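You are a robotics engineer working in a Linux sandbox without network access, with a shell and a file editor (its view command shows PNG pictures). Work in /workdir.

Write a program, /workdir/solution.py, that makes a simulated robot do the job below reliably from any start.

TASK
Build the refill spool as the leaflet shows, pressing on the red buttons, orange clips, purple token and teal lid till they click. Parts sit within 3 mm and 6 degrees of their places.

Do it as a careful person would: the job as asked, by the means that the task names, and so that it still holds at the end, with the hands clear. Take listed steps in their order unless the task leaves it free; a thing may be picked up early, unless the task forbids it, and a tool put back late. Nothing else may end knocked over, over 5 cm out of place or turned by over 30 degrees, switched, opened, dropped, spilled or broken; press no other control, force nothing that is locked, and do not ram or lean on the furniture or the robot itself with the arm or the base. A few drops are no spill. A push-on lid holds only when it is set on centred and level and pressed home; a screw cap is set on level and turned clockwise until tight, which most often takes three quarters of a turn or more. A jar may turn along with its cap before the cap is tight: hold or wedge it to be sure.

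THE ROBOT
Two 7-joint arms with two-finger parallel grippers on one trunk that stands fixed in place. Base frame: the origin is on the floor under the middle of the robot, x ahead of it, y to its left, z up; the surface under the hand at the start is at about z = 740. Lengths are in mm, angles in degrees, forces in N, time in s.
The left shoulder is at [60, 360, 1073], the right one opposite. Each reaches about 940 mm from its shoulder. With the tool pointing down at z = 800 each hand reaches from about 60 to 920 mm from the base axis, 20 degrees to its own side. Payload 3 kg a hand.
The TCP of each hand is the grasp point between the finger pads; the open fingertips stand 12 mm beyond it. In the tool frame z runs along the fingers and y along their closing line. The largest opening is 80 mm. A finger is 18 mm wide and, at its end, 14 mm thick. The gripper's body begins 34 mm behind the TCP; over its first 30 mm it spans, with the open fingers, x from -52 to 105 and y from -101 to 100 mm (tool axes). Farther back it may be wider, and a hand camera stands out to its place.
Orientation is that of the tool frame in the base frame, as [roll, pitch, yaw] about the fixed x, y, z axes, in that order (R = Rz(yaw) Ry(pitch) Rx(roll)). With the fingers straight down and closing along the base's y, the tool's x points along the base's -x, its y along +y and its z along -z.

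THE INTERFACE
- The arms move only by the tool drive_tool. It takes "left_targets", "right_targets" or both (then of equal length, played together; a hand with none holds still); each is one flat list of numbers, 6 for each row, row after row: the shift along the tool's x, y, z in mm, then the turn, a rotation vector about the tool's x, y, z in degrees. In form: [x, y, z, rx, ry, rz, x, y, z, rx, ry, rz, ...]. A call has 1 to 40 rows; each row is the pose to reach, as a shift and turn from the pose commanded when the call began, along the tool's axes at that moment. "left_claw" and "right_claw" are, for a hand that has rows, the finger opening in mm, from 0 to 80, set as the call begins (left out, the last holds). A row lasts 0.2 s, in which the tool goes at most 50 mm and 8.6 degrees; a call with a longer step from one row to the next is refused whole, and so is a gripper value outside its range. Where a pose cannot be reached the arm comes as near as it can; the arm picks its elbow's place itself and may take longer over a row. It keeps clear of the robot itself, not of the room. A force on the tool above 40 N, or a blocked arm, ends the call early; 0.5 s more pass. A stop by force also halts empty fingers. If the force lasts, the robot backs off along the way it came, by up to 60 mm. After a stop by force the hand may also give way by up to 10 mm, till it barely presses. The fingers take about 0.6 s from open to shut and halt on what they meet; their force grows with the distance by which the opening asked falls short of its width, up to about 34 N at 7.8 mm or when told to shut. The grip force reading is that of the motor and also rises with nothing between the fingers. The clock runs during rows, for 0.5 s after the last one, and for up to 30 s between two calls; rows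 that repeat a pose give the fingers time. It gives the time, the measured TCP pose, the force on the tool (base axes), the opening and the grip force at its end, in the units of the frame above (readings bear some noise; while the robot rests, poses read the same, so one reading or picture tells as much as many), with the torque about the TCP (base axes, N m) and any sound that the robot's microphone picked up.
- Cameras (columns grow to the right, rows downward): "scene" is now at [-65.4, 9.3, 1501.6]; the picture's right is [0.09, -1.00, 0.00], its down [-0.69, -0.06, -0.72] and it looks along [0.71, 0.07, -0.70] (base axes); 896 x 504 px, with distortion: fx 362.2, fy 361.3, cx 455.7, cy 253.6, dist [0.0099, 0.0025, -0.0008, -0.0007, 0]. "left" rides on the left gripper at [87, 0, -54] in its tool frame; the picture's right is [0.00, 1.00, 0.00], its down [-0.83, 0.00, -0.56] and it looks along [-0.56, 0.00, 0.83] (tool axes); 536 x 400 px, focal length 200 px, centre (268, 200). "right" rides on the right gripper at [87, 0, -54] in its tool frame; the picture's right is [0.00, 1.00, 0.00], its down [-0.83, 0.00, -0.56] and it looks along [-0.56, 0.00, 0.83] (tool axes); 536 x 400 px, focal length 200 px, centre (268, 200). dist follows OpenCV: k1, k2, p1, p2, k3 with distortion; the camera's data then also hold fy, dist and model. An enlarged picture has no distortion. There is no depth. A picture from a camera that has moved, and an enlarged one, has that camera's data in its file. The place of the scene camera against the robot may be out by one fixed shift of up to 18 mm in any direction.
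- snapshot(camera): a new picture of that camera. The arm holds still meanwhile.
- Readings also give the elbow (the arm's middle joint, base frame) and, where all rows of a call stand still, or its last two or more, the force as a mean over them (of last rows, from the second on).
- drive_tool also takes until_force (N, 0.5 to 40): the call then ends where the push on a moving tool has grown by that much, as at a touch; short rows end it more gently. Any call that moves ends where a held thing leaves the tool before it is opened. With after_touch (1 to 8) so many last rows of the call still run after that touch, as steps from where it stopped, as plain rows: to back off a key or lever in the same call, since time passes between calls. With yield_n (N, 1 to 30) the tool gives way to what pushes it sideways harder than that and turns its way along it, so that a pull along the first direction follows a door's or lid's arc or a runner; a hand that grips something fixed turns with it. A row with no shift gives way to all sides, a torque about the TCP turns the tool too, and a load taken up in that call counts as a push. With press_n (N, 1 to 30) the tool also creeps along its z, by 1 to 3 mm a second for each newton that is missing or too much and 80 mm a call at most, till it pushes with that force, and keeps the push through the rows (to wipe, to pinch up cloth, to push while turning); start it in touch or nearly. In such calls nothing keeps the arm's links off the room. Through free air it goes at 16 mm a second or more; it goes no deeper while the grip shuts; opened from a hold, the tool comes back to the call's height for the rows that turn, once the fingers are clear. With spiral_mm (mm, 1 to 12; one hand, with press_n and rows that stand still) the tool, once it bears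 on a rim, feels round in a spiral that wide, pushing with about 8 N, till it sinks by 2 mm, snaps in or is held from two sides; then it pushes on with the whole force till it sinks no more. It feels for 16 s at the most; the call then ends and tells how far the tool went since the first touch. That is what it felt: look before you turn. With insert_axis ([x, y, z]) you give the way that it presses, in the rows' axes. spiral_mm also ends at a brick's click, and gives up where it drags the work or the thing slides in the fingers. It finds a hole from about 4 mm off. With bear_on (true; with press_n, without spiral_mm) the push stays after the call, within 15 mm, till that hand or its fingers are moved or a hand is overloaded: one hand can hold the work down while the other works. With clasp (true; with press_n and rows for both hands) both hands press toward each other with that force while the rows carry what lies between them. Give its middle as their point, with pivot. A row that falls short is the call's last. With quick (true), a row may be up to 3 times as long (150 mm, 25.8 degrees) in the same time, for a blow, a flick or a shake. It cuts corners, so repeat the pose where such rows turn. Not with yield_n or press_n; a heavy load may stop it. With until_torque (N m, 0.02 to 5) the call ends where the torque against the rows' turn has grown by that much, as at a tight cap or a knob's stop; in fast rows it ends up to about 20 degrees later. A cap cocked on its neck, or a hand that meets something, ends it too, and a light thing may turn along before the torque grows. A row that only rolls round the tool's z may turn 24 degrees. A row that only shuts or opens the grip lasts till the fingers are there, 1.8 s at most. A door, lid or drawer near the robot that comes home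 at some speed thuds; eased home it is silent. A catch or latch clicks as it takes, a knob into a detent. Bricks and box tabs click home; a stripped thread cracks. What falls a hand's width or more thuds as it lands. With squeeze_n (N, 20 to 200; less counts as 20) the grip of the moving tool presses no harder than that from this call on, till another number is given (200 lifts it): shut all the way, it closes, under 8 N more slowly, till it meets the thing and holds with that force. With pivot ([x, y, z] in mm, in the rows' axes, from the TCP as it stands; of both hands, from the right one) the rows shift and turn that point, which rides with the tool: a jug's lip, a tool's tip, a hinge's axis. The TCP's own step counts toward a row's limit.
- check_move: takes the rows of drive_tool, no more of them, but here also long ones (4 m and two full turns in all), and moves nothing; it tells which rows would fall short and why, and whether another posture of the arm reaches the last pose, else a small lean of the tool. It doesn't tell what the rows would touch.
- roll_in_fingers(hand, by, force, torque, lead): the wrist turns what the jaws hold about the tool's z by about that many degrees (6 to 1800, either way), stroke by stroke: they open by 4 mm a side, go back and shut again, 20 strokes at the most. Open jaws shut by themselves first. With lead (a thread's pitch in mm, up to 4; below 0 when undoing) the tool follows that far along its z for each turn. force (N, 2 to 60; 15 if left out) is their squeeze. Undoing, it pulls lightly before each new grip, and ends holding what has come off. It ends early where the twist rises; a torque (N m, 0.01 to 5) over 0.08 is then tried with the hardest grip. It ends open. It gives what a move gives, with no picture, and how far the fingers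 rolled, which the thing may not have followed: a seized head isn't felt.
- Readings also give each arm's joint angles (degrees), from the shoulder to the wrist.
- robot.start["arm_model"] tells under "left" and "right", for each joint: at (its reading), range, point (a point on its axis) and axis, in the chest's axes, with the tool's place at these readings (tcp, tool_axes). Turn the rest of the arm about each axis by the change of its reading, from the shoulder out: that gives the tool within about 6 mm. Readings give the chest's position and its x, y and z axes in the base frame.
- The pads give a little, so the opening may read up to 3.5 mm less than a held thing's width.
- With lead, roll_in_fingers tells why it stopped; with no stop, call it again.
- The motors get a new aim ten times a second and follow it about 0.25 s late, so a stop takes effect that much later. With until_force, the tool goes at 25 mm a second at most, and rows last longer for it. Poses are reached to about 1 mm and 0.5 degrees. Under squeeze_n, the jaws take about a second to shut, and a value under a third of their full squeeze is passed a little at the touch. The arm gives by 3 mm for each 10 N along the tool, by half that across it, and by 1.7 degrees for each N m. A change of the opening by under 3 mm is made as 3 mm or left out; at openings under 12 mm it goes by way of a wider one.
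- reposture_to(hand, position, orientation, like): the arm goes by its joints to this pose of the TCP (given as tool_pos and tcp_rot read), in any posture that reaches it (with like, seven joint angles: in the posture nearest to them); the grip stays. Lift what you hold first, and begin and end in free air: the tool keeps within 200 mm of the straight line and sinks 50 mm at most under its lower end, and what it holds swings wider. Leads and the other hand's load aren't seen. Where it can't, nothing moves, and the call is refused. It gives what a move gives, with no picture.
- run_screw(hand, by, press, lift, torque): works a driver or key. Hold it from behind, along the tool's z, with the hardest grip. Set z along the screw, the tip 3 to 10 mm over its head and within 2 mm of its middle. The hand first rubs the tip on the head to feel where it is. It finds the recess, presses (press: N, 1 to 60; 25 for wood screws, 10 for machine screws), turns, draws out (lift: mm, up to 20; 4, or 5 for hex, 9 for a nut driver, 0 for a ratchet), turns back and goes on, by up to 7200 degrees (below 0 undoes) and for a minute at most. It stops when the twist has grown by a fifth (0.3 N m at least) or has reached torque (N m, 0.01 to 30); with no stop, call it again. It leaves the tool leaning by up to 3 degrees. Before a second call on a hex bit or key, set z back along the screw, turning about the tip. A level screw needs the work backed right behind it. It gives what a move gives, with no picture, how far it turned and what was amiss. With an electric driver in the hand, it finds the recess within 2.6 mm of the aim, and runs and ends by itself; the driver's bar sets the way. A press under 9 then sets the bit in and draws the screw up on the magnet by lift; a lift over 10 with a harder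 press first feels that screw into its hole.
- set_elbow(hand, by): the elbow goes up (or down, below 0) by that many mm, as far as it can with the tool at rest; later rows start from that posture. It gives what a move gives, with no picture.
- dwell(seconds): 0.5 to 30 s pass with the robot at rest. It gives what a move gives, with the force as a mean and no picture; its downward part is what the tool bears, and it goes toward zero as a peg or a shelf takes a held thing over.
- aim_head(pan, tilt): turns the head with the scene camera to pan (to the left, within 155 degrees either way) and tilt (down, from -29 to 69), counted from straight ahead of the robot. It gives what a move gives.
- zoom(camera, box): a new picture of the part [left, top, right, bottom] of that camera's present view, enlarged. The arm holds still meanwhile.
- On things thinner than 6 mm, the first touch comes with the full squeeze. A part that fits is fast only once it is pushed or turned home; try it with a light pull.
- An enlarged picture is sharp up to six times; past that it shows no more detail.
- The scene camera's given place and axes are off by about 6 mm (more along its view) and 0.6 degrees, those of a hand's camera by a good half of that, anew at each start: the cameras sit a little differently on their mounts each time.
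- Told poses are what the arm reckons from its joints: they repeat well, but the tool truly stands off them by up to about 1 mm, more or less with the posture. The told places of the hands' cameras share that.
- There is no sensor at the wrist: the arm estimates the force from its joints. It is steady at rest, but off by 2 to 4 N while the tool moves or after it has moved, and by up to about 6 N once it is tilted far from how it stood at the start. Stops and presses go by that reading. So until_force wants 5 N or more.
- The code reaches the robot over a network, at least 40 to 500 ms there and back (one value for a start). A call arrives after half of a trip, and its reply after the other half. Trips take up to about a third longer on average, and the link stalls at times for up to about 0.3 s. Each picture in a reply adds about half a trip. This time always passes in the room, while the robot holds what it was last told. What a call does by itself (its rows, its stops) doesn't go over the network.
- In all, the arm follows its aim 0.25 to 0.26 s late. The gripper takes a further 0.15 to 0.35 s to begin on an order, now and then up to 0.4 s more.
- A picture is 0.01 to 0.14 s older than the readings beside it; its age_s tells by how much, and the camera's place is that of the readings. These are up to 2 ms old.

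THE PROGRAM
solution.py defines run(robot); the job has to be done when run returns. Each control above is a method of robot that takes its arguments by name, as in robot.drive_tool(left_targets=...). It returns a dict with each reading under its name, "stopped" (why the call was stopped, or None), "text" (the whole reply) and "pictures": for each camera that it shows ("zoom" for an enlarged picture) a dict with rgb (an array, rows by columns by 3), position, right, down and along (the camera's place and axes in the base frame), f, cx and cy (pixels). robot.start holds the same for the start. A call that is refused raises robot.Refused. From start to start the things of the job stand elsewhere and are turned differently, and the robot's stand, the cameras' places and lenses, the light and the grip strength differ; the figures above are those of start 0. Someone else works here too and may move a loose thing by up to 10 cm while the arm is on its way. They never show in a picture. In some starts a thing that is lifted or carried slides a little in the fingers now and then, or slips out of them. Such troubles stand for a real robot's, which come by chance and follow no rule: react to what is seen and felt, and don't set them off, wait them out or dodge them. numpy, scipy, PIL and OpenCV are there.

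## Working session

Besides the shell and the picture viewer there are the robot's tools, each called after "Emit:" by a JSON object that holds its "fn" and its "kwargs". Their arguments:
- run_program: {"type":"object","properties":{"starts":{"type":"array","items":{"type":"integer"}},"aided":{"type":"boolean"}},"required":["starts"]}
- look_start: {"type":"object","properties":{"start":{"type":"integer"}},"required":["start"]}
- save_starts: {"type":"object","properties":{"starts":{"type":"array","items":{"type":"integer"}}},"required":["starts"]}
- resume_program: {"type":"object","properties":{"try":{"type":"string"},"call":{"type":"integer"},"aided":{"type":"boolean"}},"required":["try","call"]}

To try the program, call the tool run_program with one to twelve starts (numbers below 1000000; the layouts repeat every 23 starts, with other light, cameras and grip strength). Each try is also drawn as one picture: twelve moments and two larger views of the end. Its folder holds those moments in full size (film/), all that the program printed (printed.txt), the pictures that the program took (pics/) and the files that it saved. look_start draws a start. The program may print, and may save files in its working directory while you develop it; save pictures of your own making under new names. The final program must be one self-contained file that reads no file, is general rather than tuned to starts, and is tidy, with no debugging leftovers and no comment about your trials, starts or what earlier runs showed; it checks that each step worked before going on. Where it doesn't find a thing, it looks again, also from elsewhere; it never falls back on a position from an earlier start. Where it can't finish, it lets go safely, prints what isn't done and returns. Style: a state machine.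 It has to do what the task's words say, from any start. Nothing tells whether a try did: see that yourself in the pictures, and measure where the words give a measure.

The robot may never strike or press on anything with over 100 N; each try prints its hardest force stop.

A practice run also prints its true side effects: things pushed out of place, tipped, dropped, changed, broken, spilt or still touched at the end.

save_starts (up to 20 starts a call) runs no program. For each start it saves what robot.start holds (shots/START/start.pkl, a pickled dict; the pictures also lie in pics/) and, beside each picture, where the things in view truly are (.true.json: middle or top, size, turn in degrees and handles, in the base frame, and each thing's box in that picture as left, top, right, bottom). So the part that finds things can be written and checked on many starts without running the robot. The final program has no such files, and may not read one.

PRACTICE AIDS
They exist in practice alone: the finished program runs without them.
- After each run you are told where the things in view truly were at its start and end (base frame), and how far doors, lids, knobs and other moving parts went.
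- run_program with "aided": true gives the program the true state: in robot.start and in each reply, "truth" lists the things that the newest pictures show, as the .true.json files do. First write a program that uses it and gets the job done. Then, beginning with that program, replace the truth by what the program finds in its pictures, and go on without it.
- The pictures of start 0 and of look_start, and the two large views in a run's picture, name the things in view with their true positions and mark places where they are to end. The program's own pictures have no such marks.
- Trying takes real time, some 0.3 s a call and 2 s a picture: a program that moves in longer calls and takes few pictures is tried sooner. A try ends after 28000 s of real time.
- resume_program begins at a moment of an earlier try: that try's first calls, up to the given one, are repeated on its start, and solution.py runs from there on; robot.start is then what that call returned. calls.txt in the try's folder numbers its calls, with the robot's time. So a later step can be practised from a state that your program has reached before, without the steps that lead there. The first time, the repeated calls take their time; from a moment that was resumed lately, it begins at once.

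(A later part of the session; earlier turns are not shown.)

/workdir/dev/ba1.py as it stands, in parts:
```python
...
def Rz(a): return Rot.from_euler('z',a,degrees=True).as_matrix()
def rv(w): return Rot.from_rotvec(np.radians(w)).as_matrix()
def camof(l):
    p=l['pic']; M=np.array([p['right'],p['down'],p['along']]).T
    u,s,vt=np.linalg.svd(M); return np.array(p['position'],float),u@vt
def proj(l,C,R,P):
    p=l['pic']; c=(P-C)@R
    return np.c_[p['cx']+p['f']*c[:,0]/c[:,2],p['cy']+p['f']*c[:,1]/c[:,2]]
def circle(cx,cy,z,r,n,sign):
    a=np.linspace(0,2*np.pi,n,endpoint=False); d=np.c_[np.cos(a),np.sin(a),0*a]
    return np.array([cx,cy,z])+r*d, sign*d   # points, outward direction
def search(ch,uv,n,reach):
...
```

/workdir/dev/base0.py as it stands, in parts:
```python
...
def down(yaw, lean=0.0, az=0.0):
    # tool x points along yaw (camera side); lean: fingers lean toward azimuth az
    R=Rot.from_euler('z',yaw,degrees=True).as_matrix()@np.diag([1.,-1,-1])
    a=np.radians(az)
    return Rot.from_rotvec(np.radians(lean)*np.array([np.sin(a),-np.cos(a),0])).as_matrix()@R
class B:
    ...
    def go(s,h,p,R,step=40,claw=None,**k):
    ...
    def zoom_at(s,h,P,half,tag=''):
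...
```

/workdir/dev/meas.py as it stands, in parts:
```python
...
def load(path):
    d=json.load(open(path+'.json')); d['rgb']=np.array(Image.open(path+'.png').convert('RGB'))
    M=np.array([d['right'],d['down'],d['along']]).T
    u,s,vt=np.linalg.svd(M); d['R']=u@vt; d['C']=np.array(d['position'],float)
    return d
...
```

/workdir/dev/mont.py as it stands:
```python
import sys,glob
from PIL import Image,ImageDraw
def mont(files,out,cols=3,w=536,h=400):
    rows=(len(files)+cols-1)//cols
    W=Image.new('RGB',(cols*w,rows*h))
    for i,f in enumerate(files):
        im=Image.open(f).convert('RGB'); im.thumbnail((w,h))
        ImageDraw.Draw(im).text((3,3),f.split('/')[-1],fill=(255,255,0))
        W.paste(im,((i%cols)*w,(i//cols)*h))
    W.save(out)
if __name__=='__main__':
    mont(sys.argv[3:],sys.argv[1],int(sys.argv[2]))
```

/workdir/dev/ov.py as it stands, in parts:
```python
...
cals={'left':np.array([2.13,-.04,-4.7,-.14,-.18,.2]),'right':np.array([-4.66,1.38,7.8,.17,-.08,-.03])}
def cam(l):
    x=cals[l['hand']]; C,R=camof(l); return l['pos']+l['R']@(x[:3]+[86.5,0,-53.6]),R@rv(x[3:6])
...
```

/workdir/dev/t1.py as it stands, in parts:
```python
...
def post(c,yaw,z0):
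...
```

View /workdir/pics/o1.png

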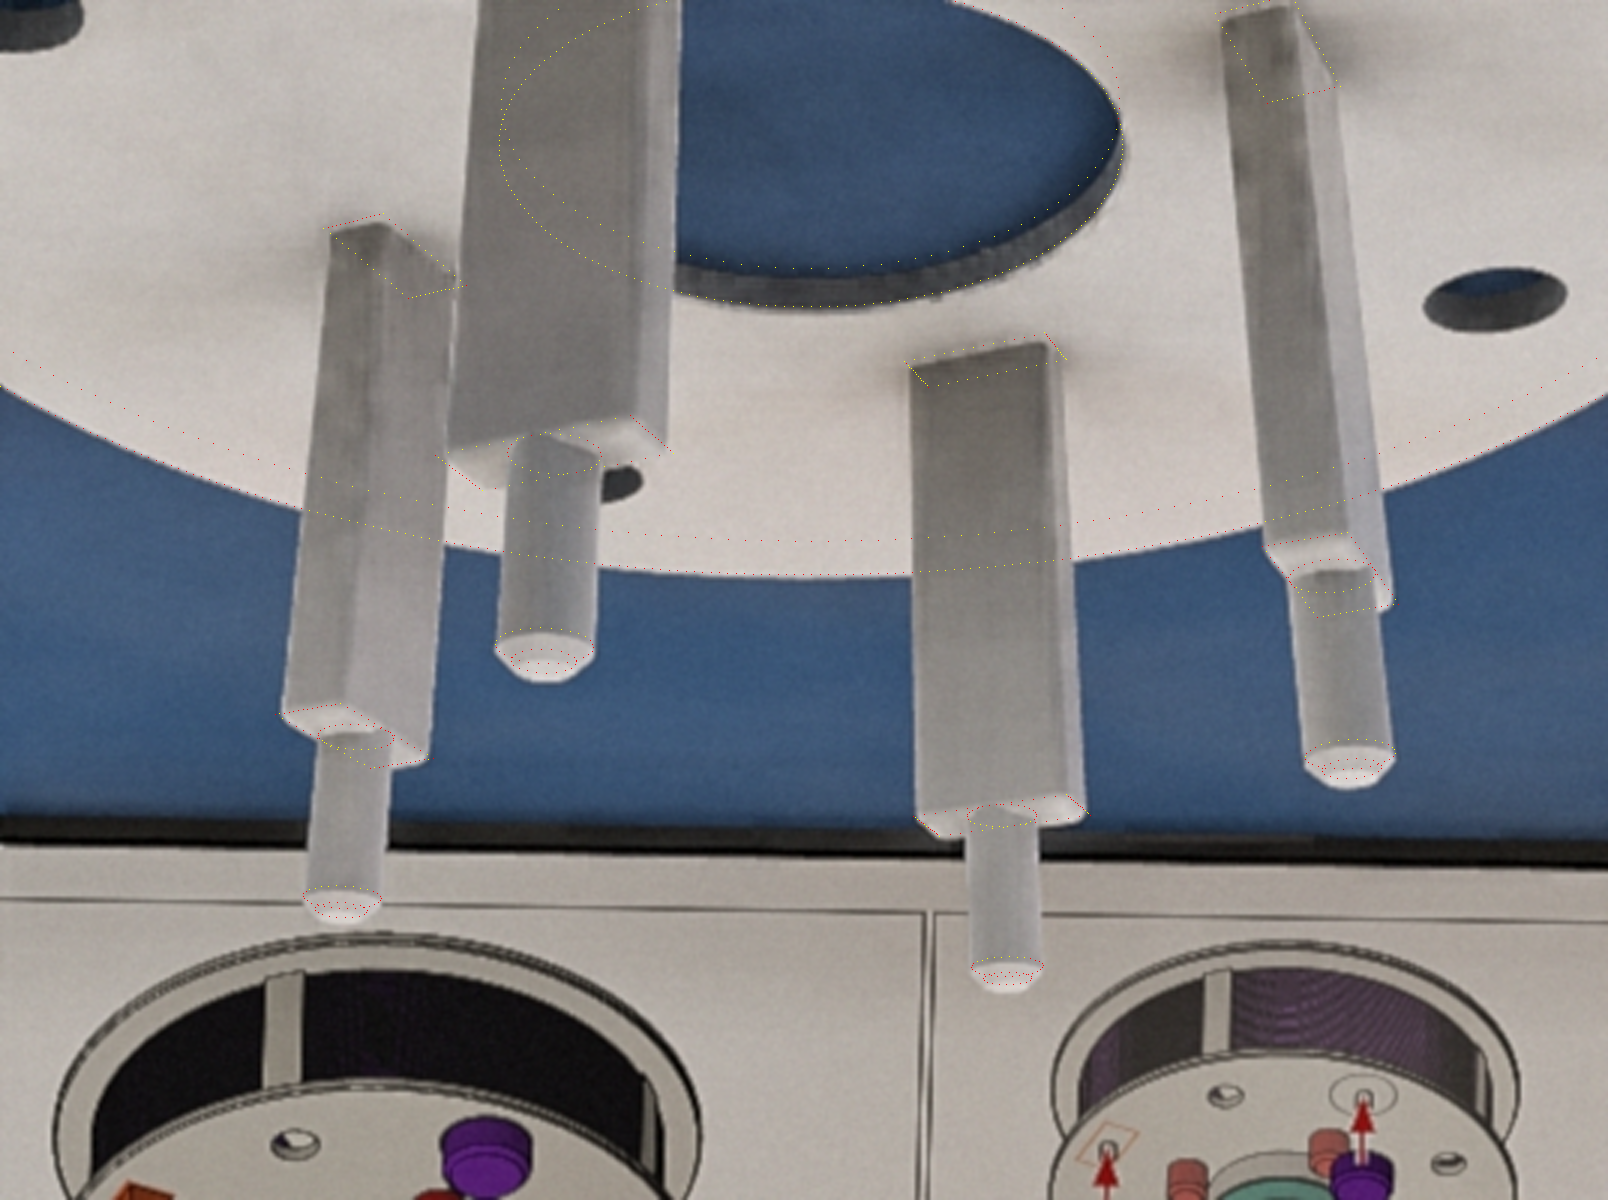

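View /workdir/pics/o2.png

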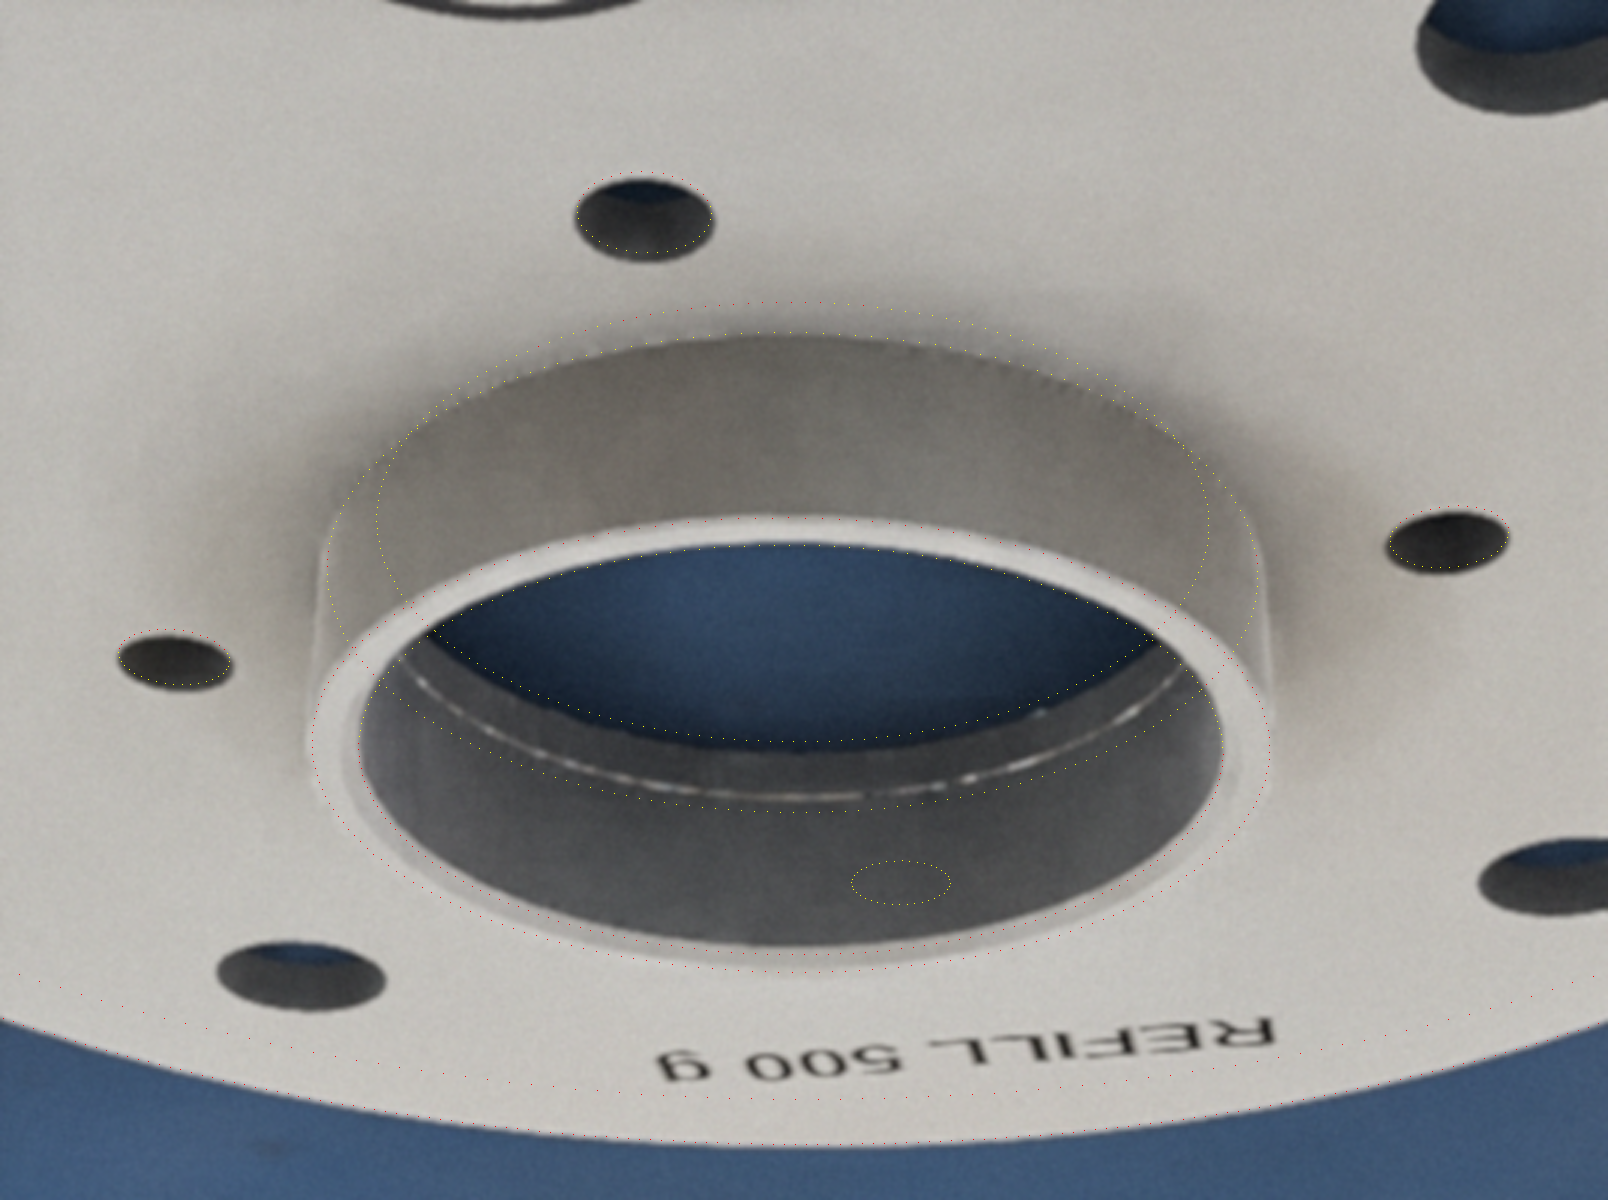

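```bash
cd /workdir; cat > dev/ba3.py <<'EOF'
exec(open('dev/ba1.py').read().split("L=pickle")[0])
L=pickle.load(open('runs/004_start0/log.pkl','rb'))
def model(g,kind):
    E=[circle(0,0,g[2],g[0],120,1)]
    if kind=='post': E.append(circle(0,0,0,g[1],40,-1))
    for a in np.radians([45,135,225,315]): E.append(circle(66*np.cos(a),66*np.sin(a),0,g[3],24,-1))
    if kind=='collar':
        for a in np.radians([0,90,180,270]): E.append(circle(g[1]*np.cos(a),g[1]*np.sin(a),0,g[4],16,-1))
    return np.vstack([e[0] for e in E]),np.vstack([e[1] for e in E])
for kind,P0,yaw,g,c0 in [('post',[796,93,743],-66,[88,25.7,-.5,6.1,4],[1.8,-.25,-2.8]),('collar',[768,-144,743],-79,[88,40.1,-.5,6.1,3.4],[-4.5,1.5,9.2])]:
  for free in [(),('f',),('bias',),('z',),('f','bias','z')]:
    V=[l for l in L if l['tag']==kind]
    x=np.r_[c0,0,0,0,P0,yaw,g,0,0].astype(float) # 0-5 cal,6-9 pose,10-14 geom,15 bias,16 f
    idx=[0,1,2,3,4,5,6,7,9,10,11,12,13]+([14] if kind=='collar' else [])+[dict(f=16,bias=15,z=8)[k] for k in free]
    def cams(x):
        out=[]
        for l in V:
            C,R=camof(l); out.append((C+l['R']@x[:3],R@rv(x[3:6])))
        return out
    def pj(l,C,R,P,x):
        p=l['pic']; c=np.array([p['cx']-.5,p['cy']-.5]); return (proj(l,C,R,P)-.5-c)*(1+x[16]/100)+c
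    chs=[gaussian_filter(l['pic']['rgb'][...,0].astype(float),0.8) for l in V]
    for reach in [14,8,4,3,3]:
        obs=[]
        for l,(C,R),ch in zip(V,cams(x),chs):
            P,N=model(x[10:15],kind); P=P@Rz(x[9]).T+x[6:9]; N=N@Rz(x[9]).T
            uv=pj(l,C,R,P,x); t=pj(l,C,R,P+.01*np.cross(N,[0,0,1]),x)-uv; n=np.c_[t[:,1],-t[:,0]]; n/=np.linalg.norm(n,axis=1)[:,None]
            n*=np.sign(((pj(l,C,R,P+.01*N,x)-uv)*n).sum(1))[:,None]
            e,ok=search(ch,uv,n,reach); obs.append((e,n,ok))
        def res(y):
            xx=x.copy(); xx[idx]=y
            P,_=model(xx[10:15],kind); P=P@Rz(xx[9]).T+xx[6:9]
            return np.concatenate([(((pj(l,C,R,P,xx)-e)*n).sum(1)+xx[15])[ok] for l,(C,R),(e,n,ok) in zip(V,cams(xx),obs)])
        r=least_squares(res,x[idx],loss='cauchy',f_scale=max(.5,reach/8),max_nfev=30); x[idx]=r.x
    print(kind,free,x.round(2).tolist(),np.median(abs(r.fun)).round(3))
EOF
python3 dev/ba3.py
cat > dev/t2.py <<'EOF'
exec(open('dev/ov.py').read())
cals['left'][2]+=1;cals['right'][2]+=1
def ortho(l,c,z,half,yaw=0,n=800,gain=1):
    g=(np.arange(n)-n/2+.5)*2*half/n; X,Y=np.meshgrid(g,-g)
    P=np.c_[X.ravel(),Y.ravel(),np.zeros(n*n)]@Rz(yaw).T+[c[0],c[1],z]
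    uv=(proj(l,*cam(l),P)-.5).astype(np.float32)
    im=cv2.remap(l['pic']['rgb'],uv[:,0].reshape(n,n),uv[:,1].reshape(n,n),cv2.INTER_CUBIC)
    im=(255*(im/255.)**(1/gain)).astype(np.uint8)
    st=5 if half<50 else 10
    for k in range(-int(half//st),int(half//st)+1):
        q=int(round(n/2+k*st*n/2/half))
        if 0<=q<n: im[q,::3]=(255,255,0) if k else (255,0,0); im[::3,q]=(255,255,0) if k else (255,0,0)
    return im
a=ortho(L[10],(658,315),786,35,-89,gain=2); b=ortho(L[18],(768.04,-143.36),743,95,-79.05)
c=ortho(L[13],(876.5,329.3),784,90,-92); d=ortho(L[25],(910,-300),753,30,-74)
Image.fromarray(np.vstack([np.hstack([a,b]),np.hstack([c,d])])).save('pics/o1.png')
EOF
python3 dev/t2.py
```

```text
post () [1.25, -0.59, -3.57, 0.03, -0.02, 0.14, 796.18, 91.96, 743.0, -65.68, 87.93, 25.82, -0.56, 6.19, 4.0, 0.0, 0.0] 0.239
post ('f',) [1.13, -0.59, -3.44, 0.04, -0.02, 0.14, 796.18, 91.96, 743.0, -65.68, 87.94, 25.82, -0.55, 6.19, 4.0, 0.0, -0.09] 0.24
post ('bias',) [1.31, -0.56, -3.51, 0.01, -0.03, 0.14, 796.19, 91.97, 743.0, -65.69, 87.8, 25.98, -0.64, 6.34, 4.0, 0.33, 0.0] 0.241
post ('z',) [1.2, -0.65, -4.3, 0.05, -0.01, 0.12, 796.14, 91.95, 743.62, -65.66, 88.02, 25.83, -0.66, 6.19, 4.0, 0.0, 0.0] 0.237
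post ('f', 'bias', 'z') [1.39, -0.63, -4.48, 0.01, -0.01, 0.12, 796.14, 91.95, 743.79, -65.66, 87.82, 26.09, -0.83, 6.45, 4.0, 0.56, 0.07] 0.213
collar () [-4.97, 0.89, 9.74, 0.18, 0.1, -0.29, 768.32, -142.46, 743.0, -78.73, 87.72, 39.98, -0.11, 6.12, 3.4, 0.0, 0.0] 0.252
collar ('f',) [-5.9, 0.99, 10.77, 0.25, 0.06, -0.23, 768.32, -142.47, 743.0, -78.8, 87.71, 39.98, -0.03, 6.13, 3.4, 0.0, -0.83] 0.255
collar ('bias',) [-4.96, 0.9, 9.76, 0.17, 0.09, -0.28, 768.32, -142.46, 743.0, -78.73, 87.68, 39.97, -0.13, 6.16, 3.43, 0.09, 0.0] 0.238
collar ('z',) [-5.6, 0.91, 6.72, 0.42, 0.08, -0.2, 768.3, -142.48, 745.54, -78.81, 88.13, 39.99, -0.79, 6.13, 3.39, 0.0, 0.0] 0.212
collar ('f', 'bias', 'z') [-5.09, 0.87, 6.26, 0.33, 0.09, -0.2, 768.31, -142.48, 745.7, -78.81, 87.91, 39.98, -0.96, 6.4, 3.68, 0.68, 0.32] 0.19
```

View /workdir/pics/o1.png

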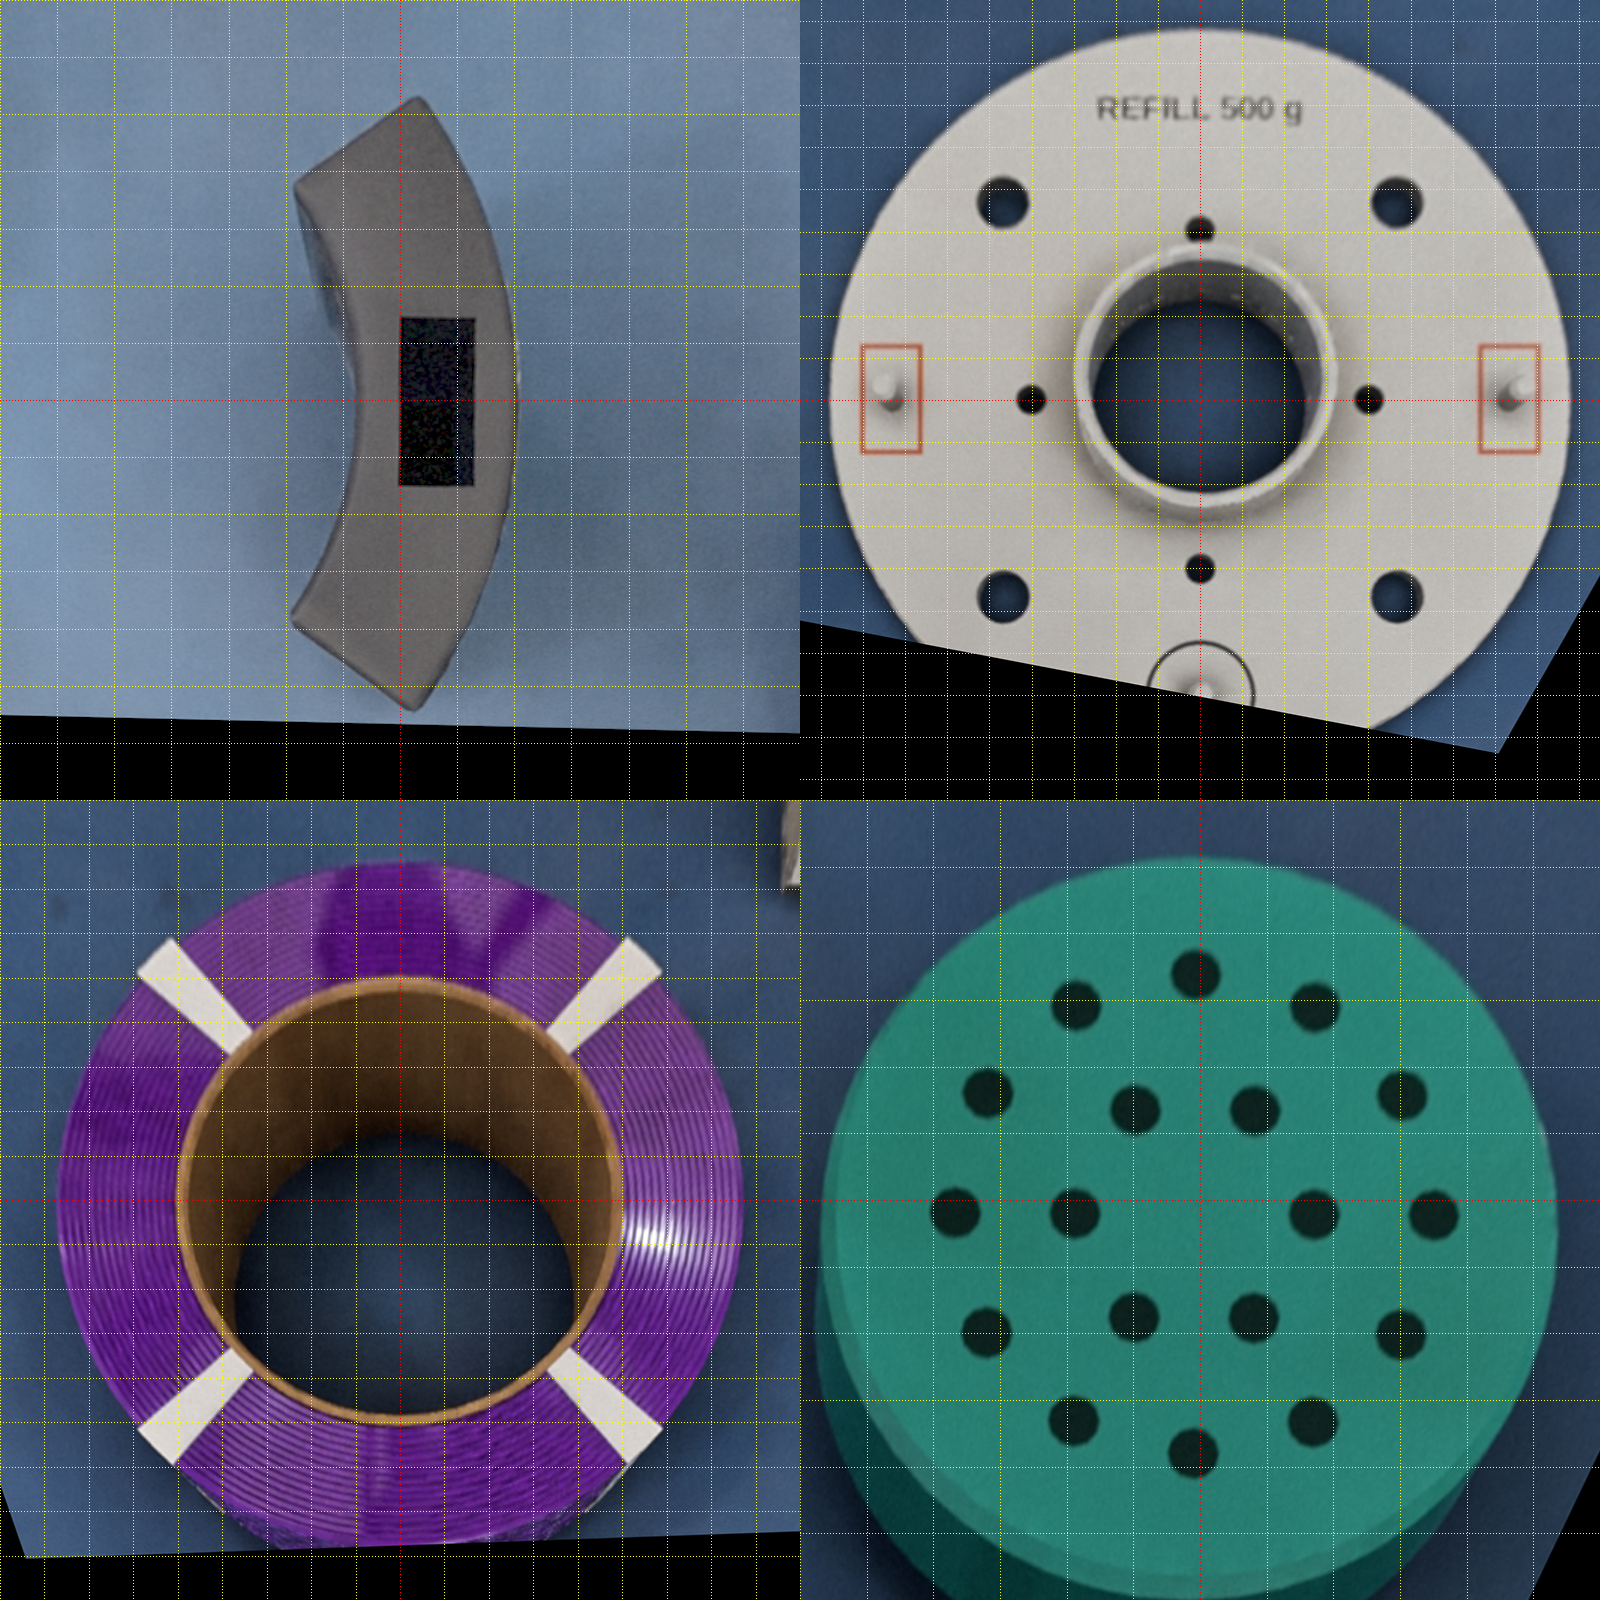

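```bash
cd /workdir; cat dev/base0.py > solution.py; cat >> solution.py <<'EOF'
def run(robot):
    b=B(robot)
    def grip(h,w,**k):
        b.r=robot.drive_tool(**{h+'_targets':[0]*6*4,h+'_claw':w},**k)
        print('grip',w,b.r[h+'_width'],b.r[h+'_gripper_force'],b.r[h+'_contact_force'],b.r[h+'_ft_torque'],b.r['t'],b.r['stopped'])
    def truth(*names):
        r=robot.snapshot(camera='scene')
        print([ (t['name'],t['centre'],t['yaw'],t['tilt']) for t in r['truth'] if t['name'] in names])
    b.go('right',[420,-600,1000],down(180))
    b.go('left',[420,700,1000],down(180))
    robot.snapshot(camera='scene')
    b.go('right',[600,-100,1000],down(180),claw=30)
    b.go('left',[560,160,1000],down(90,35,-90))
    b.zoom_at('left',[600,-100,1030],110,'hand')
    b.go('right',[600,-100,1000],down(270))
    b.zoom_at('left',[600,-100,1030],130,'hand')
    b.zoom_at('left',[600,-100,1010],40,'hand')
    robot.zoom(camera='scene',box=[440,110,600,220])
    b.go('right',[600,-100,1000],down(180))
    b.go('right',[420,-600,1000],down(180))
    b.go('left',[600,160,950],down(180))
    print('precision')
    for T in ([700,50,850],[700,50,830],[703,50,830],[703,48,830],[703,48,820]):
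        for i in range(4): b.go('left',T,down(180))
    # base
    a=np.radians(-66+180); post=np.array([796+40*np.cos(a),93+40*np.sin(a)])
    b.go('left',[*post,840],down(114+90),claw=30)
    b.go('left',[*post,782],down(114+90),step=15)
    grip('left',0,squeeze_n=20)
    b.go('left',[*post,787],down(114+90),step=5)
    truth('post flange')
    b.go('left',[post[0]-70,post[1]-20,787],down(114+90),step=15)
    truth('post flange')
    b.go('left',[post[0]-70,post[1]-20,782],down(114+90),step=5)
    grip('left',30)
    b.go('left',[post[0]-70,post[1]-20,860],down(114+90))
    truth('post flange')
    # coil
    g=np.array([877-62.7*np.cos(np.radians(45)),329-62.7*np.sin(np.radians(45))])
    b.go('left',[*g,860],down(135),claw=50)
    b.go('left',[*g,800],down(135))
    b.go('left',[*g,778],down(135),step=10)
    grip('left',0,squeeze_n=200)
    b.zoom_at('left',[877,329,780],100,'coil')
    b.go('left',[*g,800],down(135),step=5)
    print(robot.dwell(seconds=1)['text'])
    b.zoom_at('left',[877,329,800],100,'coil')
    truth('refill coil')
    robot.dwell(seconds=10)
    truth('refill coil')
    b.go('left',[*g,779],down(135),step=5)
    grip('left',50)
    b.go('left',[*g,860],down(135))
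    truth('refill coil')
    # inside grip
    c=[860,329]
    b.go('left',[700,450,900],down(180))
EOF
```

```text
(no output)
```

Emit:
{"fn": "run_program", "kwargs": {"starts": [0], "aided": true}}

```text
start 0: the program ran to its end; ended at 83 s after 60 calls; force stops 0; side effects: none; picture: runs/005_start0/film.png
truly, at the start (base frame, mm): post flange middle [796.0, 93.0, 771.0], turned -66.0 degrees; hub stave middle [725.0, 250.0, 763.0], turned -71.0 degrees; hub stave middle [658.0, 315.0, 763.0], turned -89.0 degrees; hub stave middle [637.0, 256.0, 763.0], turned -97.0 degrees; hub stave middle [689.0, 406.0, 763.0], turned -74.0 degrees; refill coil middle [877.0, 329.0, 762.0], turned -92.0 degrees; collar flange middle [768.0, -144.0, 748.0], turned -79.0 degrees; drier sleeve middle [697.0, 506.0, 771.0], turned -104.0 degrees; silica gel cartridge middle [753.0, 347.0, 766.0], turned -80.0 degrees; lock button middle [629.0, 82.0, 746.0], turned -85.0 degrees; lock button middle [582.0, 109.0, 746.0], turned -96.0 degrees; lock button middle [621.0, -56.0, 746.0], turned -130.0 degrees; lock button middle [639.0, 2.0, 746.0], turned -60.0 degrees; vented lid middle [910.0, -300.0, 746.0], turned -74.0 degrees; strand clip middle [603.0, -215.0, 746.0], turned -81.0 degrees; strand clip middle [608.0, -255.0, 746.0], turned -99.0 degrees
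truly, at the end (base frame, mm): post flange middle [725.0, 73.0, 771.0], turned -66.0 degrees; hub stave middle [725.0, 250.0, 763.0], turned -71.0 degrees; hub stave middle [658.0, 315.0, 763.0], turned -89.0 degrees; hub stave middle [637.0, 256.0, 763.0], turned -97.0 degrees; hub stave middle [689.0, 406.0, 763.0], turned -74.0 degrees; refill coil middle [877.0, 329.0, 762.0], turned -93.0 degrees; collar flange middle [768.0, -144.0, 748.0], turned -79.0 degrees; drier sleeve middle [697.0, 506.0, 771.0], turned -104.0 degrees; silica gel cartridge middle [753.0, 347.0, 766.0], turned -80.0 degrees; lock button middle [629.0, 82.0, 746.0], turned -85.0 degrees; lock button middle [582.0, 109.0, 746.0], turned -96.0 degrees; lock button middle [621.0, -56.0, 746.0], turned -130.0 degrees; lock button middle [639.0, 2.0, 746.0], turned -60.0 degrees; vented lid middle [910.0, -300.0, 746.0], turned -74.0 degrees; strand clip middle [603.0, -215.0, 746.0], turned -81.0 degrees; strand clip middle [608.0, -255.0, 746.0], turned -99.0 degrees
9.5 860. ] err [-0.33 -0.44  0.2 ] [ 0.05  0.13 -0.  ] F [0.1, -1.7, -1.2] w 29.9 q [39.8, 42.7, -22.5, 91.0, 19.7, 50.3, 33.9] stop None t 55.8 real 0.5 []
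[('post flange', [725.0, 73.0, 771.0], -66.0, 0)]
go left [832.7 284.7 860. ] err [-0.56 -0.16 -0.3 ] [-0.14  0.14 -0.3 ] F [-0.5, -1.0, -0.9] w 49.9 q [11.2, 57.8, -9.5, 60.5, 9.2, 62.5, -43.6] stop None t 58.2 real 1.1 []
go left [832.7 284.7 800. ] err [0.64 1.14 0.7 ] [-0.14  0.   -0.  ] F [-0.7, -1.8, -0.7] w 49.9 q [10.6, 63.8, -8.8, 58.4, 9.4, 58.4, -43.2] stop None t 59.2 real 0.5 []
go left [832.7 284.7 778. ] err [ 0.54 -0.26 -1.1 ] [-0.07  0.07  0.  ] F [-0.9, 0.3, 0.4] w 49.9 q [10.4, 66.5, -8.4, 56.9, 9.3, 57.2, -43.0] stop None t 60.4 real 0.6 []
grip 0 30.4 33.5 [0.1, 0.9, -0.1] [-0.14, 0.45, 0.17] 62.2 None
go left [832.7 284.7 800. ] err [-0.66 -0.66 -0.1 ] [ 0.35  0.07 -0.4 ] F [0.6, -0.9, -5.3] w 30.4 q [10.8, 63.4, -8.7, 59.1, 8.8, 58.1, -43.2] stop None t 63.9 real 2.2 []
t: 65.5
left_tool_pos: [832.1, 284.2, 799.9]
left_tcp_rot: [179.8, -0.2, 134.6]
left_contact_force: [0.6, -1.1, -5.0]
left_mean force: [0.53, -1.12, -4.96]
left_ft_torque: [-0.11, 0.5, -0.01]
left_width: 30.4
left_gripper_force: 33.7
left_joint angles: [10.8, 63.5, -8.7, 59.1, 8.8, 58.0, -43.2]
left_elbow: [375.9, 313.0, 1140.9]
right_tool_pos: [420.5, -600.1, 1000.3]
right_tcp_rot: [-180.0, 0.1, 180.0]
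right_contact_force: [-0.6, -0.7, -0.1]
right_mean force: [-0.63, -0.71, -0.01]
right_ft_torque: [0.11, -0.07, 0.2]
right_width: 29.6
right_gripper_force: 0.0
right_joint angles: [-13.8, -15.1, -19.9, 145.6, -6.7, 48.7, -28.6]
right_elbow: [45.9, -385.1, 1398.1]
chest position: [-0.1, 0.1, 1072.9]
chest axes: [[1.0, 0.0, -0.0001], [0.0, 1.0, -0.0001], [0.0001, 0.0001, 1.0]]
head pan, tilt: [5.4, 44.2]
[('refill coil', [877.0, 328.0, 785.0], -93.0, 0)]
[('refill coil', [877.0, 328.0, 785.0], -93.0, 0)]
go left [832.7 284.7 779. ] err [0.44 0.14 0.2 ] [ 0.   -0.14  0.1 ] F [-0.8, 0.1, -5.2] w 30.4 q [10.3, 66.0, -8.3, 57.5, 9.0, 56.9, -42.8] stop None t 78.0 real 2.0 []
grip 50 50.5 0.0 [0.3, -0.6, -1.7] [0.01, 0.23, -0.04] 79.7 None
go left [832.7 284.7 860. ] err [ 0.14 -0.36 -0.4 ] [-0.07 -0.07  0.1 ] F [0.7, -0.8, -1.6] w 50.5 q [12.0, 57.8, -10.8, 60.7, 10.4, 62.3, -43.5] stop None t 80.9 real 0.7 []
[('refill coil', [877.0, 329.0, 762.0], -93.0, 0)]
go left [700 450 900] err [-0.3  0.5  0.6] [-0.3 -0.   0.2] F [0.4, -2.6, -0.8] w 50.5 q [12.0, 30.4, -22.1, 104.7, 15.3, 47.9, -17.5] stop None t 82.8 real 1.0 []
```

```bash
cd /workdir; head -45 runs/005_start0/printed.txt | cut -c1-180; ls runs/005_start0/pics/*.png; python3 dev/mont.py pics/m1.png 3 $(ls runs/005_start0/pics/*_zoom.png)
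```

```text
go right [ 420 -600 1000] err [-0.2  0.3  0. ] [0.2 0.  0.1] F [0.2, -0.2, -0.6] w 80.0 q [-13.7, -15.1, -20.0, 145.6, -6.6, 48.9, -28.8] stop None t 2.6 real 1.3 []
go left [ 420  700 1000] err [-0.3 -0.8  0.8] [-0.   0.  -0.1] F [-0.2, -1.6, -1.2] w 80.0 q [-11.9, -4.6, -31.1, 134.4, -3.1, 49.6, -41.0] stop None t 6.5 real 2.1 []
go right [ 600 -100 1000] err [0.1 0.2 0.7] [-0.2  0.1 -0.1] F [0.6, 0.3, -1.1] w 29.6 q [13.5, 13.3, 12.9, 112.3, -3.7, 55.0, 28.4] stop None t 10.0 real 1.6 []
go left [ 560  160 1000] err [ 1.4  2.1 -1. ] [-0.1   0.08  0.14] F [-0.5, -1.4, -0.1] w 80.0 q [28.9, 2.0, -15.3, 130.9, 48.3, 49.3, -109.4] stop None t 14.2 real 1.9 []
go right [ 600 -100 1000] err [ 0.6 -0.3 -0.2] [0.1 0.  0.3] F [0.2, 0.2, -0.2] w 29.6 q [5.2, 13.8, 21.6, 112.5, -6.1, 54.7, -60.4] stop None t 17.3 real 1.5 []
go right [ 600 -100 1000] err [-0.3  0.2 -0.1] [-0.1 -0.1 -0.2] F [0.0, 1.7, -1.2] w 29.6 q [13.9, 13.1, 12.5, 112.7, -3.6, 54.5, 28.4] stop None t 20.6 real 1.6 []
go right [ 420 -600 1000] err [-0.2 -0.3  0.7] [ 0.1 -0.2  0.1] F [-1.9, 0.3, -0.4] w 29.6 q [-13.8, -15.2, -20.0, 145.6, -6.5, 48.8, -28.9] stop None t 24.0 real 2.1 []
go left [600 160 950] err [-0.5 -0.7  0.3] [0.1 0.  0.2] F [0.2, -1.0, 0.4] w 80.0 q [42.7, 14.3, -22.9, 120.2, 7.4, 46.8, 15.5] stop None t 27.8 real 1.9 []
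precision
go left [700  50 850] err [-0.1 -0.4  0.2] [0.2 0.2 0.2] F [0.6, 0.2, 0.1] w 80.0 q [38.7, 45.2, -16.0, 86.3, 14.4, 50.8, 18.2] stop None t 29.3 real 1.3 []
go left [700  50 850] err [-0.2 -0.4 -0.3] [-0.4  0.  -0.4] F [-0.9, -0.4, -1.3] w 80.0 q [38.4, 44.9, -15.6, 86.9, 14.8, 50.1, 17.3] stop None t 30.1 real 0.4 []
go left [700  50 850] err [-0.2  1.   0.4] [ 0.2 -0.5  0.2] F [-0.4, -0.7, -0.9] w 80.0 q [38.9, 44.7, -16.1, 87.2, 14.3, 49.7, 18.1] stop None t 30.9 real 0.4 []
go left [700  50 850] err [ 0.2  0.1 -0.6] [ 0.1  0.3 -0.4] F [-0.5, -0.9, -0.8] w 80.0 q [38.4, 45.2, -15.7, 86.2, 14.5, 50.9, 17.5] stop None t 31.7 real 0.4 []
go left [700  50 830] err [ 0.8 -0.3  1.1] [ 0.1 -0.2  0.1] F [-1.0, -1.3, 1.0] w 80.0 q [38.3, 46.9, -15.4, 86.3, 14.8, 48.7, 17.9] stop None t 32.4 real 0.5 []
go left [700  50 830] err [-0.2  0.2 -0.4] [-0.3  0.2  0.1] F [-0.5, -0.5, -0.8] w 80.0 q [37.9, 46.9, -15.1, 86.4, 15.1, 48.7, 17.5] stop None t 33.2 real 0.4 []
go left [700  50 830] err [-0.6  0.  -0.6] [ 0.3  0.2 -0. ] F [0.4, -0.3, -0.6] w 80.0 q [38.3, 47.1, -15.4, 86.2, 14.7, 49.0, 17.9] stop None t 34.0 real 0.9 []
go left [700  50 830] err [ 0.3 -0.5  0. ] [-0.2 -0.4 -0. ] F [-1.2, 0.1, -1.7] w 80.0 q [38.2, 46.9, -15.2, 86.6, 14.9, 48.1, 17.7] stop None t 34.8 real 0.4 []
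go left [703  50 830] err [0.4 0.2 0.7] [-0.3  0.1  0. ] F [-1.1, -0.5, -1.1] w 80.0 q [37.7, 47.4, -15.1, 85.3, 15.0, 49.3, 17.5] stop None t 35.5 real 0.4 []
go left [703  50 830] err [-0.1 -0.3 -0.2] [ 0.3  0.2 -0. ] F [-0.9, -1.0, -1.2] w 80.0 q [38.0, 47.6, -15.3, 85.1, 14.6, 49.5, 17.9] stop None t 36.3 real 0.4 []
go left [703  50 830] err [-0.3 -0.1 -0.5] [-0.2 -0.3  0.1] F [0.1, -1.1, -1.5] w 80.0 q [38.0, 47.3, -15.2, 85.9, 14.9, 48.4, 17.7] stop None t 37.1 real 0.4 []
go left [703  50 830] err [ 0.3 -0.4  0.8] [0.4 0.3 0.1] F [-0.2, -1.6, -1.8] w 80.0 q [38.0, 47.6, -15.3, 84.9, 14.5, 49.8, 18.0] stop None t 37.8 real 0.5 []
go left [703  48 830] err [-0.4  1.3 -0.4] [-0.2 -0.3 -0. ] F [-0.6, -0.5, -1.2] w 80.0 q [38.0, 47.3, -15.1, 85.8, 14.8, 48.4, 17.7] stop None t 38.6 real 0.5 []
go left [703  48 830] err [ 0.3 -0.7 -0.1] [-0.2  0.2  0. ] F [-0.2, -0.2, -0.8] w 80.0 q [37.8, 47.7, -15.0, 84.9, 14.9, 49.4, 17.8] stop None t 39.4 real 0.8 []
go left [703  48 830] err [ 0.1  0.2 -0.3] [ 0.3 -0.3  0.1] F [-0.6, -0.3, -0.3] w 80.0 q [38.3, 47.5, -15.4, 85.4, 14.4, 48.9, 18.3] stop None t 40.1 real 0.4 []
go left [703  48 830] err [-0.5 -0.6  1. ] [-0.2  0.1 -0.5] F [-0.3, -0.7, -1.1] w 80.0 q [37.8, 47.4, -14.9, 85.2, 14.8, 49.3, 17.3] stop None t 40.9 real 0.5 []
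go left [703  48 820] err [-0.1  0.5 -0.9] [-0.2  0.1  0.1] F [0.3, -1.1, -0.3] w 80.0 q [37.5, 48.6, -14.6, 85.0, 15.1, 48.3, 17.6] stop None t 41.7 real 0.4 []
go left [703  48 820] err [0.6 0.5 0.2] [0.3 0.2 0.1] F [-0.7, -0.9, -1.2] w 80.0 q [37.8, 48.8, -14.9, 84.5, 14.7, 49.0, 18.0] stop None t 42.5 real 0.4 []
go left [703  48 820] err [-0.4 -0.7  0.3] [-0.1 -0.2 -0. ] F [0.1, 0.5, -1.9] w 80.0 q [37.8, 48.4, -14.8, 85.4, 14.9, 47.9, 17.9] stop None t 43.2 real 0.4 []
go left [703  48 820] err [-0.4 -0.4  0.2] [-0.1 -0.2 -0. ] F [0.0, 0.2, -2.0] w 80.0 q [37.8, 48.4, -14.8, 85.3, 14.8, 48.0, 17.9] stop None t 44.0 real 0.4 []
go left [779.7 129.5 840. ] err [ 0.07  0.26 -0.1 ] [0.2  0.53 0.1 ] F [-0.1, -1.9, -0.6] w 29.9 q [31.4, 56.3, -20.6, 69.0, 20.1, 58.7, 32.7] stop None t 45.4 real 1.1 []
go left [779.7 129.5 782. ] err [0.97 0.46 0.1 ] [ 0.17 -0.14  0.  ] F [-0.3, -1.1, -0.6] w 29.9 q [30.4, 61.9, -19.1, 67.4, 20.7, 53.8, 32.6] stop None t 46.7 real 0.7 []
grip 0 5.8 20.7 [-1.4, -0.1, -0.6] [0.09, -0.02, 0.02] 49.1 None
go left [779.7 129.5 787. ] err [-0.53 -0.34 -0.9 ] [-0.18 -0.08  0.  ] F [0.3, -2.1, -3.6] w 5.8 q [30.4, 61.0, -18.9, 68.4, 20.9, 53.6, 32.3] stop None t 50.2 real 1.8 []
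[('post flange', [795.0, 92.0, 776.0], -66.0, 0)]
go left [709.7 109.5 787. ] err [0.37 0.26 0.9 ] [-0.18 -0.08  0.  ] F [1.4, -1.2, -1.9] w 5.8 q [37.0, 49.9, -18.9, 89.5, 21.1, 43.9, 33.2] stop None t 51.9 real 1.9 []
[('post flange', [725.0, 73.0, 777.0], -66.0, 0)]
go left [709.7 109.5 782. ] err [ 0.37  0.06 -0.1 ] [ 0.26 -0.1   0.  ] F [1.0, -0.1, 0.0] w 5.8 q [37.1, 50.7, -18.9, 89.1, 20.9, 43.7, 33.5] stop None t 53.0 real 1.2 []
grip 30 29.9 0.0 [0.8, -0.9, 0.1] [0.04, 0.21, 0.04] 54.8 None
go left [709.7 109.5 860. ] err [-0.33 -0.44  0.2 ] [ 0.05  0.13 -0.  ] F [0.1, -1.7, -1.2] w 29.9 q [39.8, 42.7, -22.5, 91.0, 19.7, 50.3, 33.9] stop None t 55.8 real 0.5 []
[('post flange', [725.0, 73.0, 771.0], -66.0, 0)]
go left [832.7 284.7 860. ] err [-0.56 -0.16 -0.3 ] [-0.14  0.14 -0.3 ] F [-0.5, -1.0, -0.9] w 49.9 q [11.2, 57.8, -9.5, 60.5, 9.2, 62.5, -43.6] stop None t 58.2 real 1.1 []
go left [832.7 284.7 800. ] err [0.64 1.14 0.7 ] [-0.14  0.   -0.  ] F [-0.7, -1.8, -0.7] w 49.9 q [10.6, 63.8, -8.8, 58.4, 9.4, 58.4, -43.2] stop None t 59.2 real 0.5 []
go left [832.7 284.7 778. ] err [ 0.54 -0.26 -1.1 ] [-0.07  0.07  0.  ] F [-0.9, 0.3, 0.4] w 49.9 q [10.4, 66.5, -8.4, 56.9, 9.3, 57.2, -43.0] stop None t 60.4 real 0.6 []
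grip 0 30.4 33.5 [0.1, 0.9, -0.1] [-0.14, 0.45, 0.17] 62.2 None
go left [832.7 284.7 800. ] err [-0.66 -0.66 -0.1 ] [ 0.35  0.07 -0.4 ] F [0.6, -0.9, -5.3] w 30.4 q [10.8, 63.4, -8.7, 59.1, 8.8, 58.1, -43.2] stop None t 63.9 real 2.2 []
runs/005_start0/pics/000_left.png
runs/005_start0/pics/000_right.png
runs/005_start0/pics/000_scene.png
runs/005_start0/pics/004_scene.png
runs/005_start0/pics/008_zoom.png
runs/005_start0/pics/010_zoom.png
runs/005_start0/pics/011_zoom.png
runs/005_start0/pics/012_zoom.png
runs/005_start0/pics/046_scene.png
runs/005_start0/pics/048_scene.png
runs/005_start0/pics/052_scene.png
runs/005_start0/pics/058_zoom.png
runs/005_start0/pics/061_zoom.png
runs/005_start0/pics/062_scene.png
runs/005_start0/pics/065_scene.png
runs/005_start0/pics/069_scene.png
```

View /workdir/pics/m1.png

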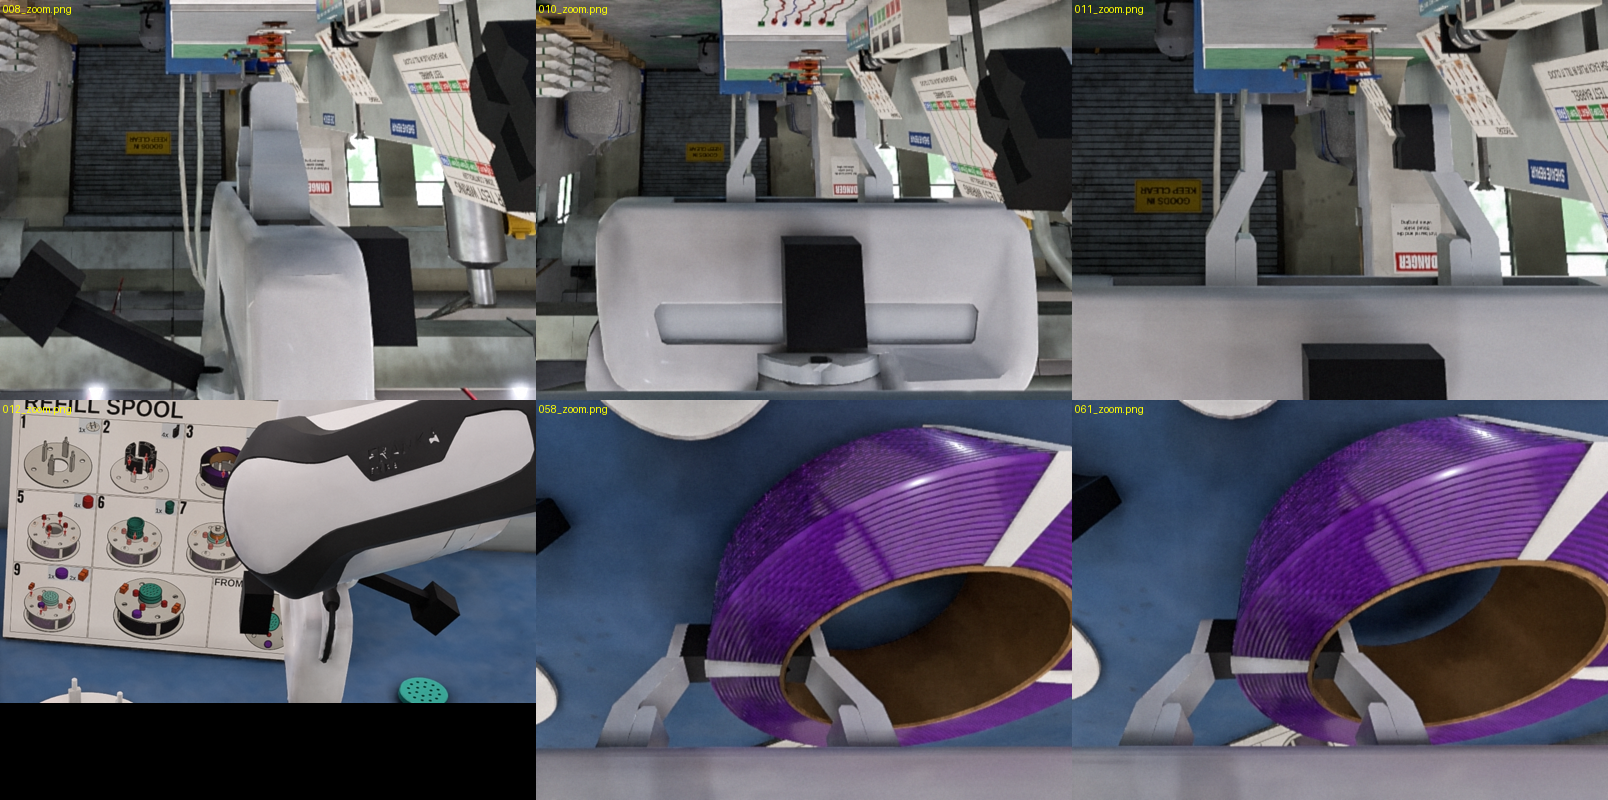

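View /workdir/runs/005_start0/pics/003_scene.png

```text
The path /workdir/runs/005_start0/pics/003_scene.png does not exist. Please provide a valid path.
```

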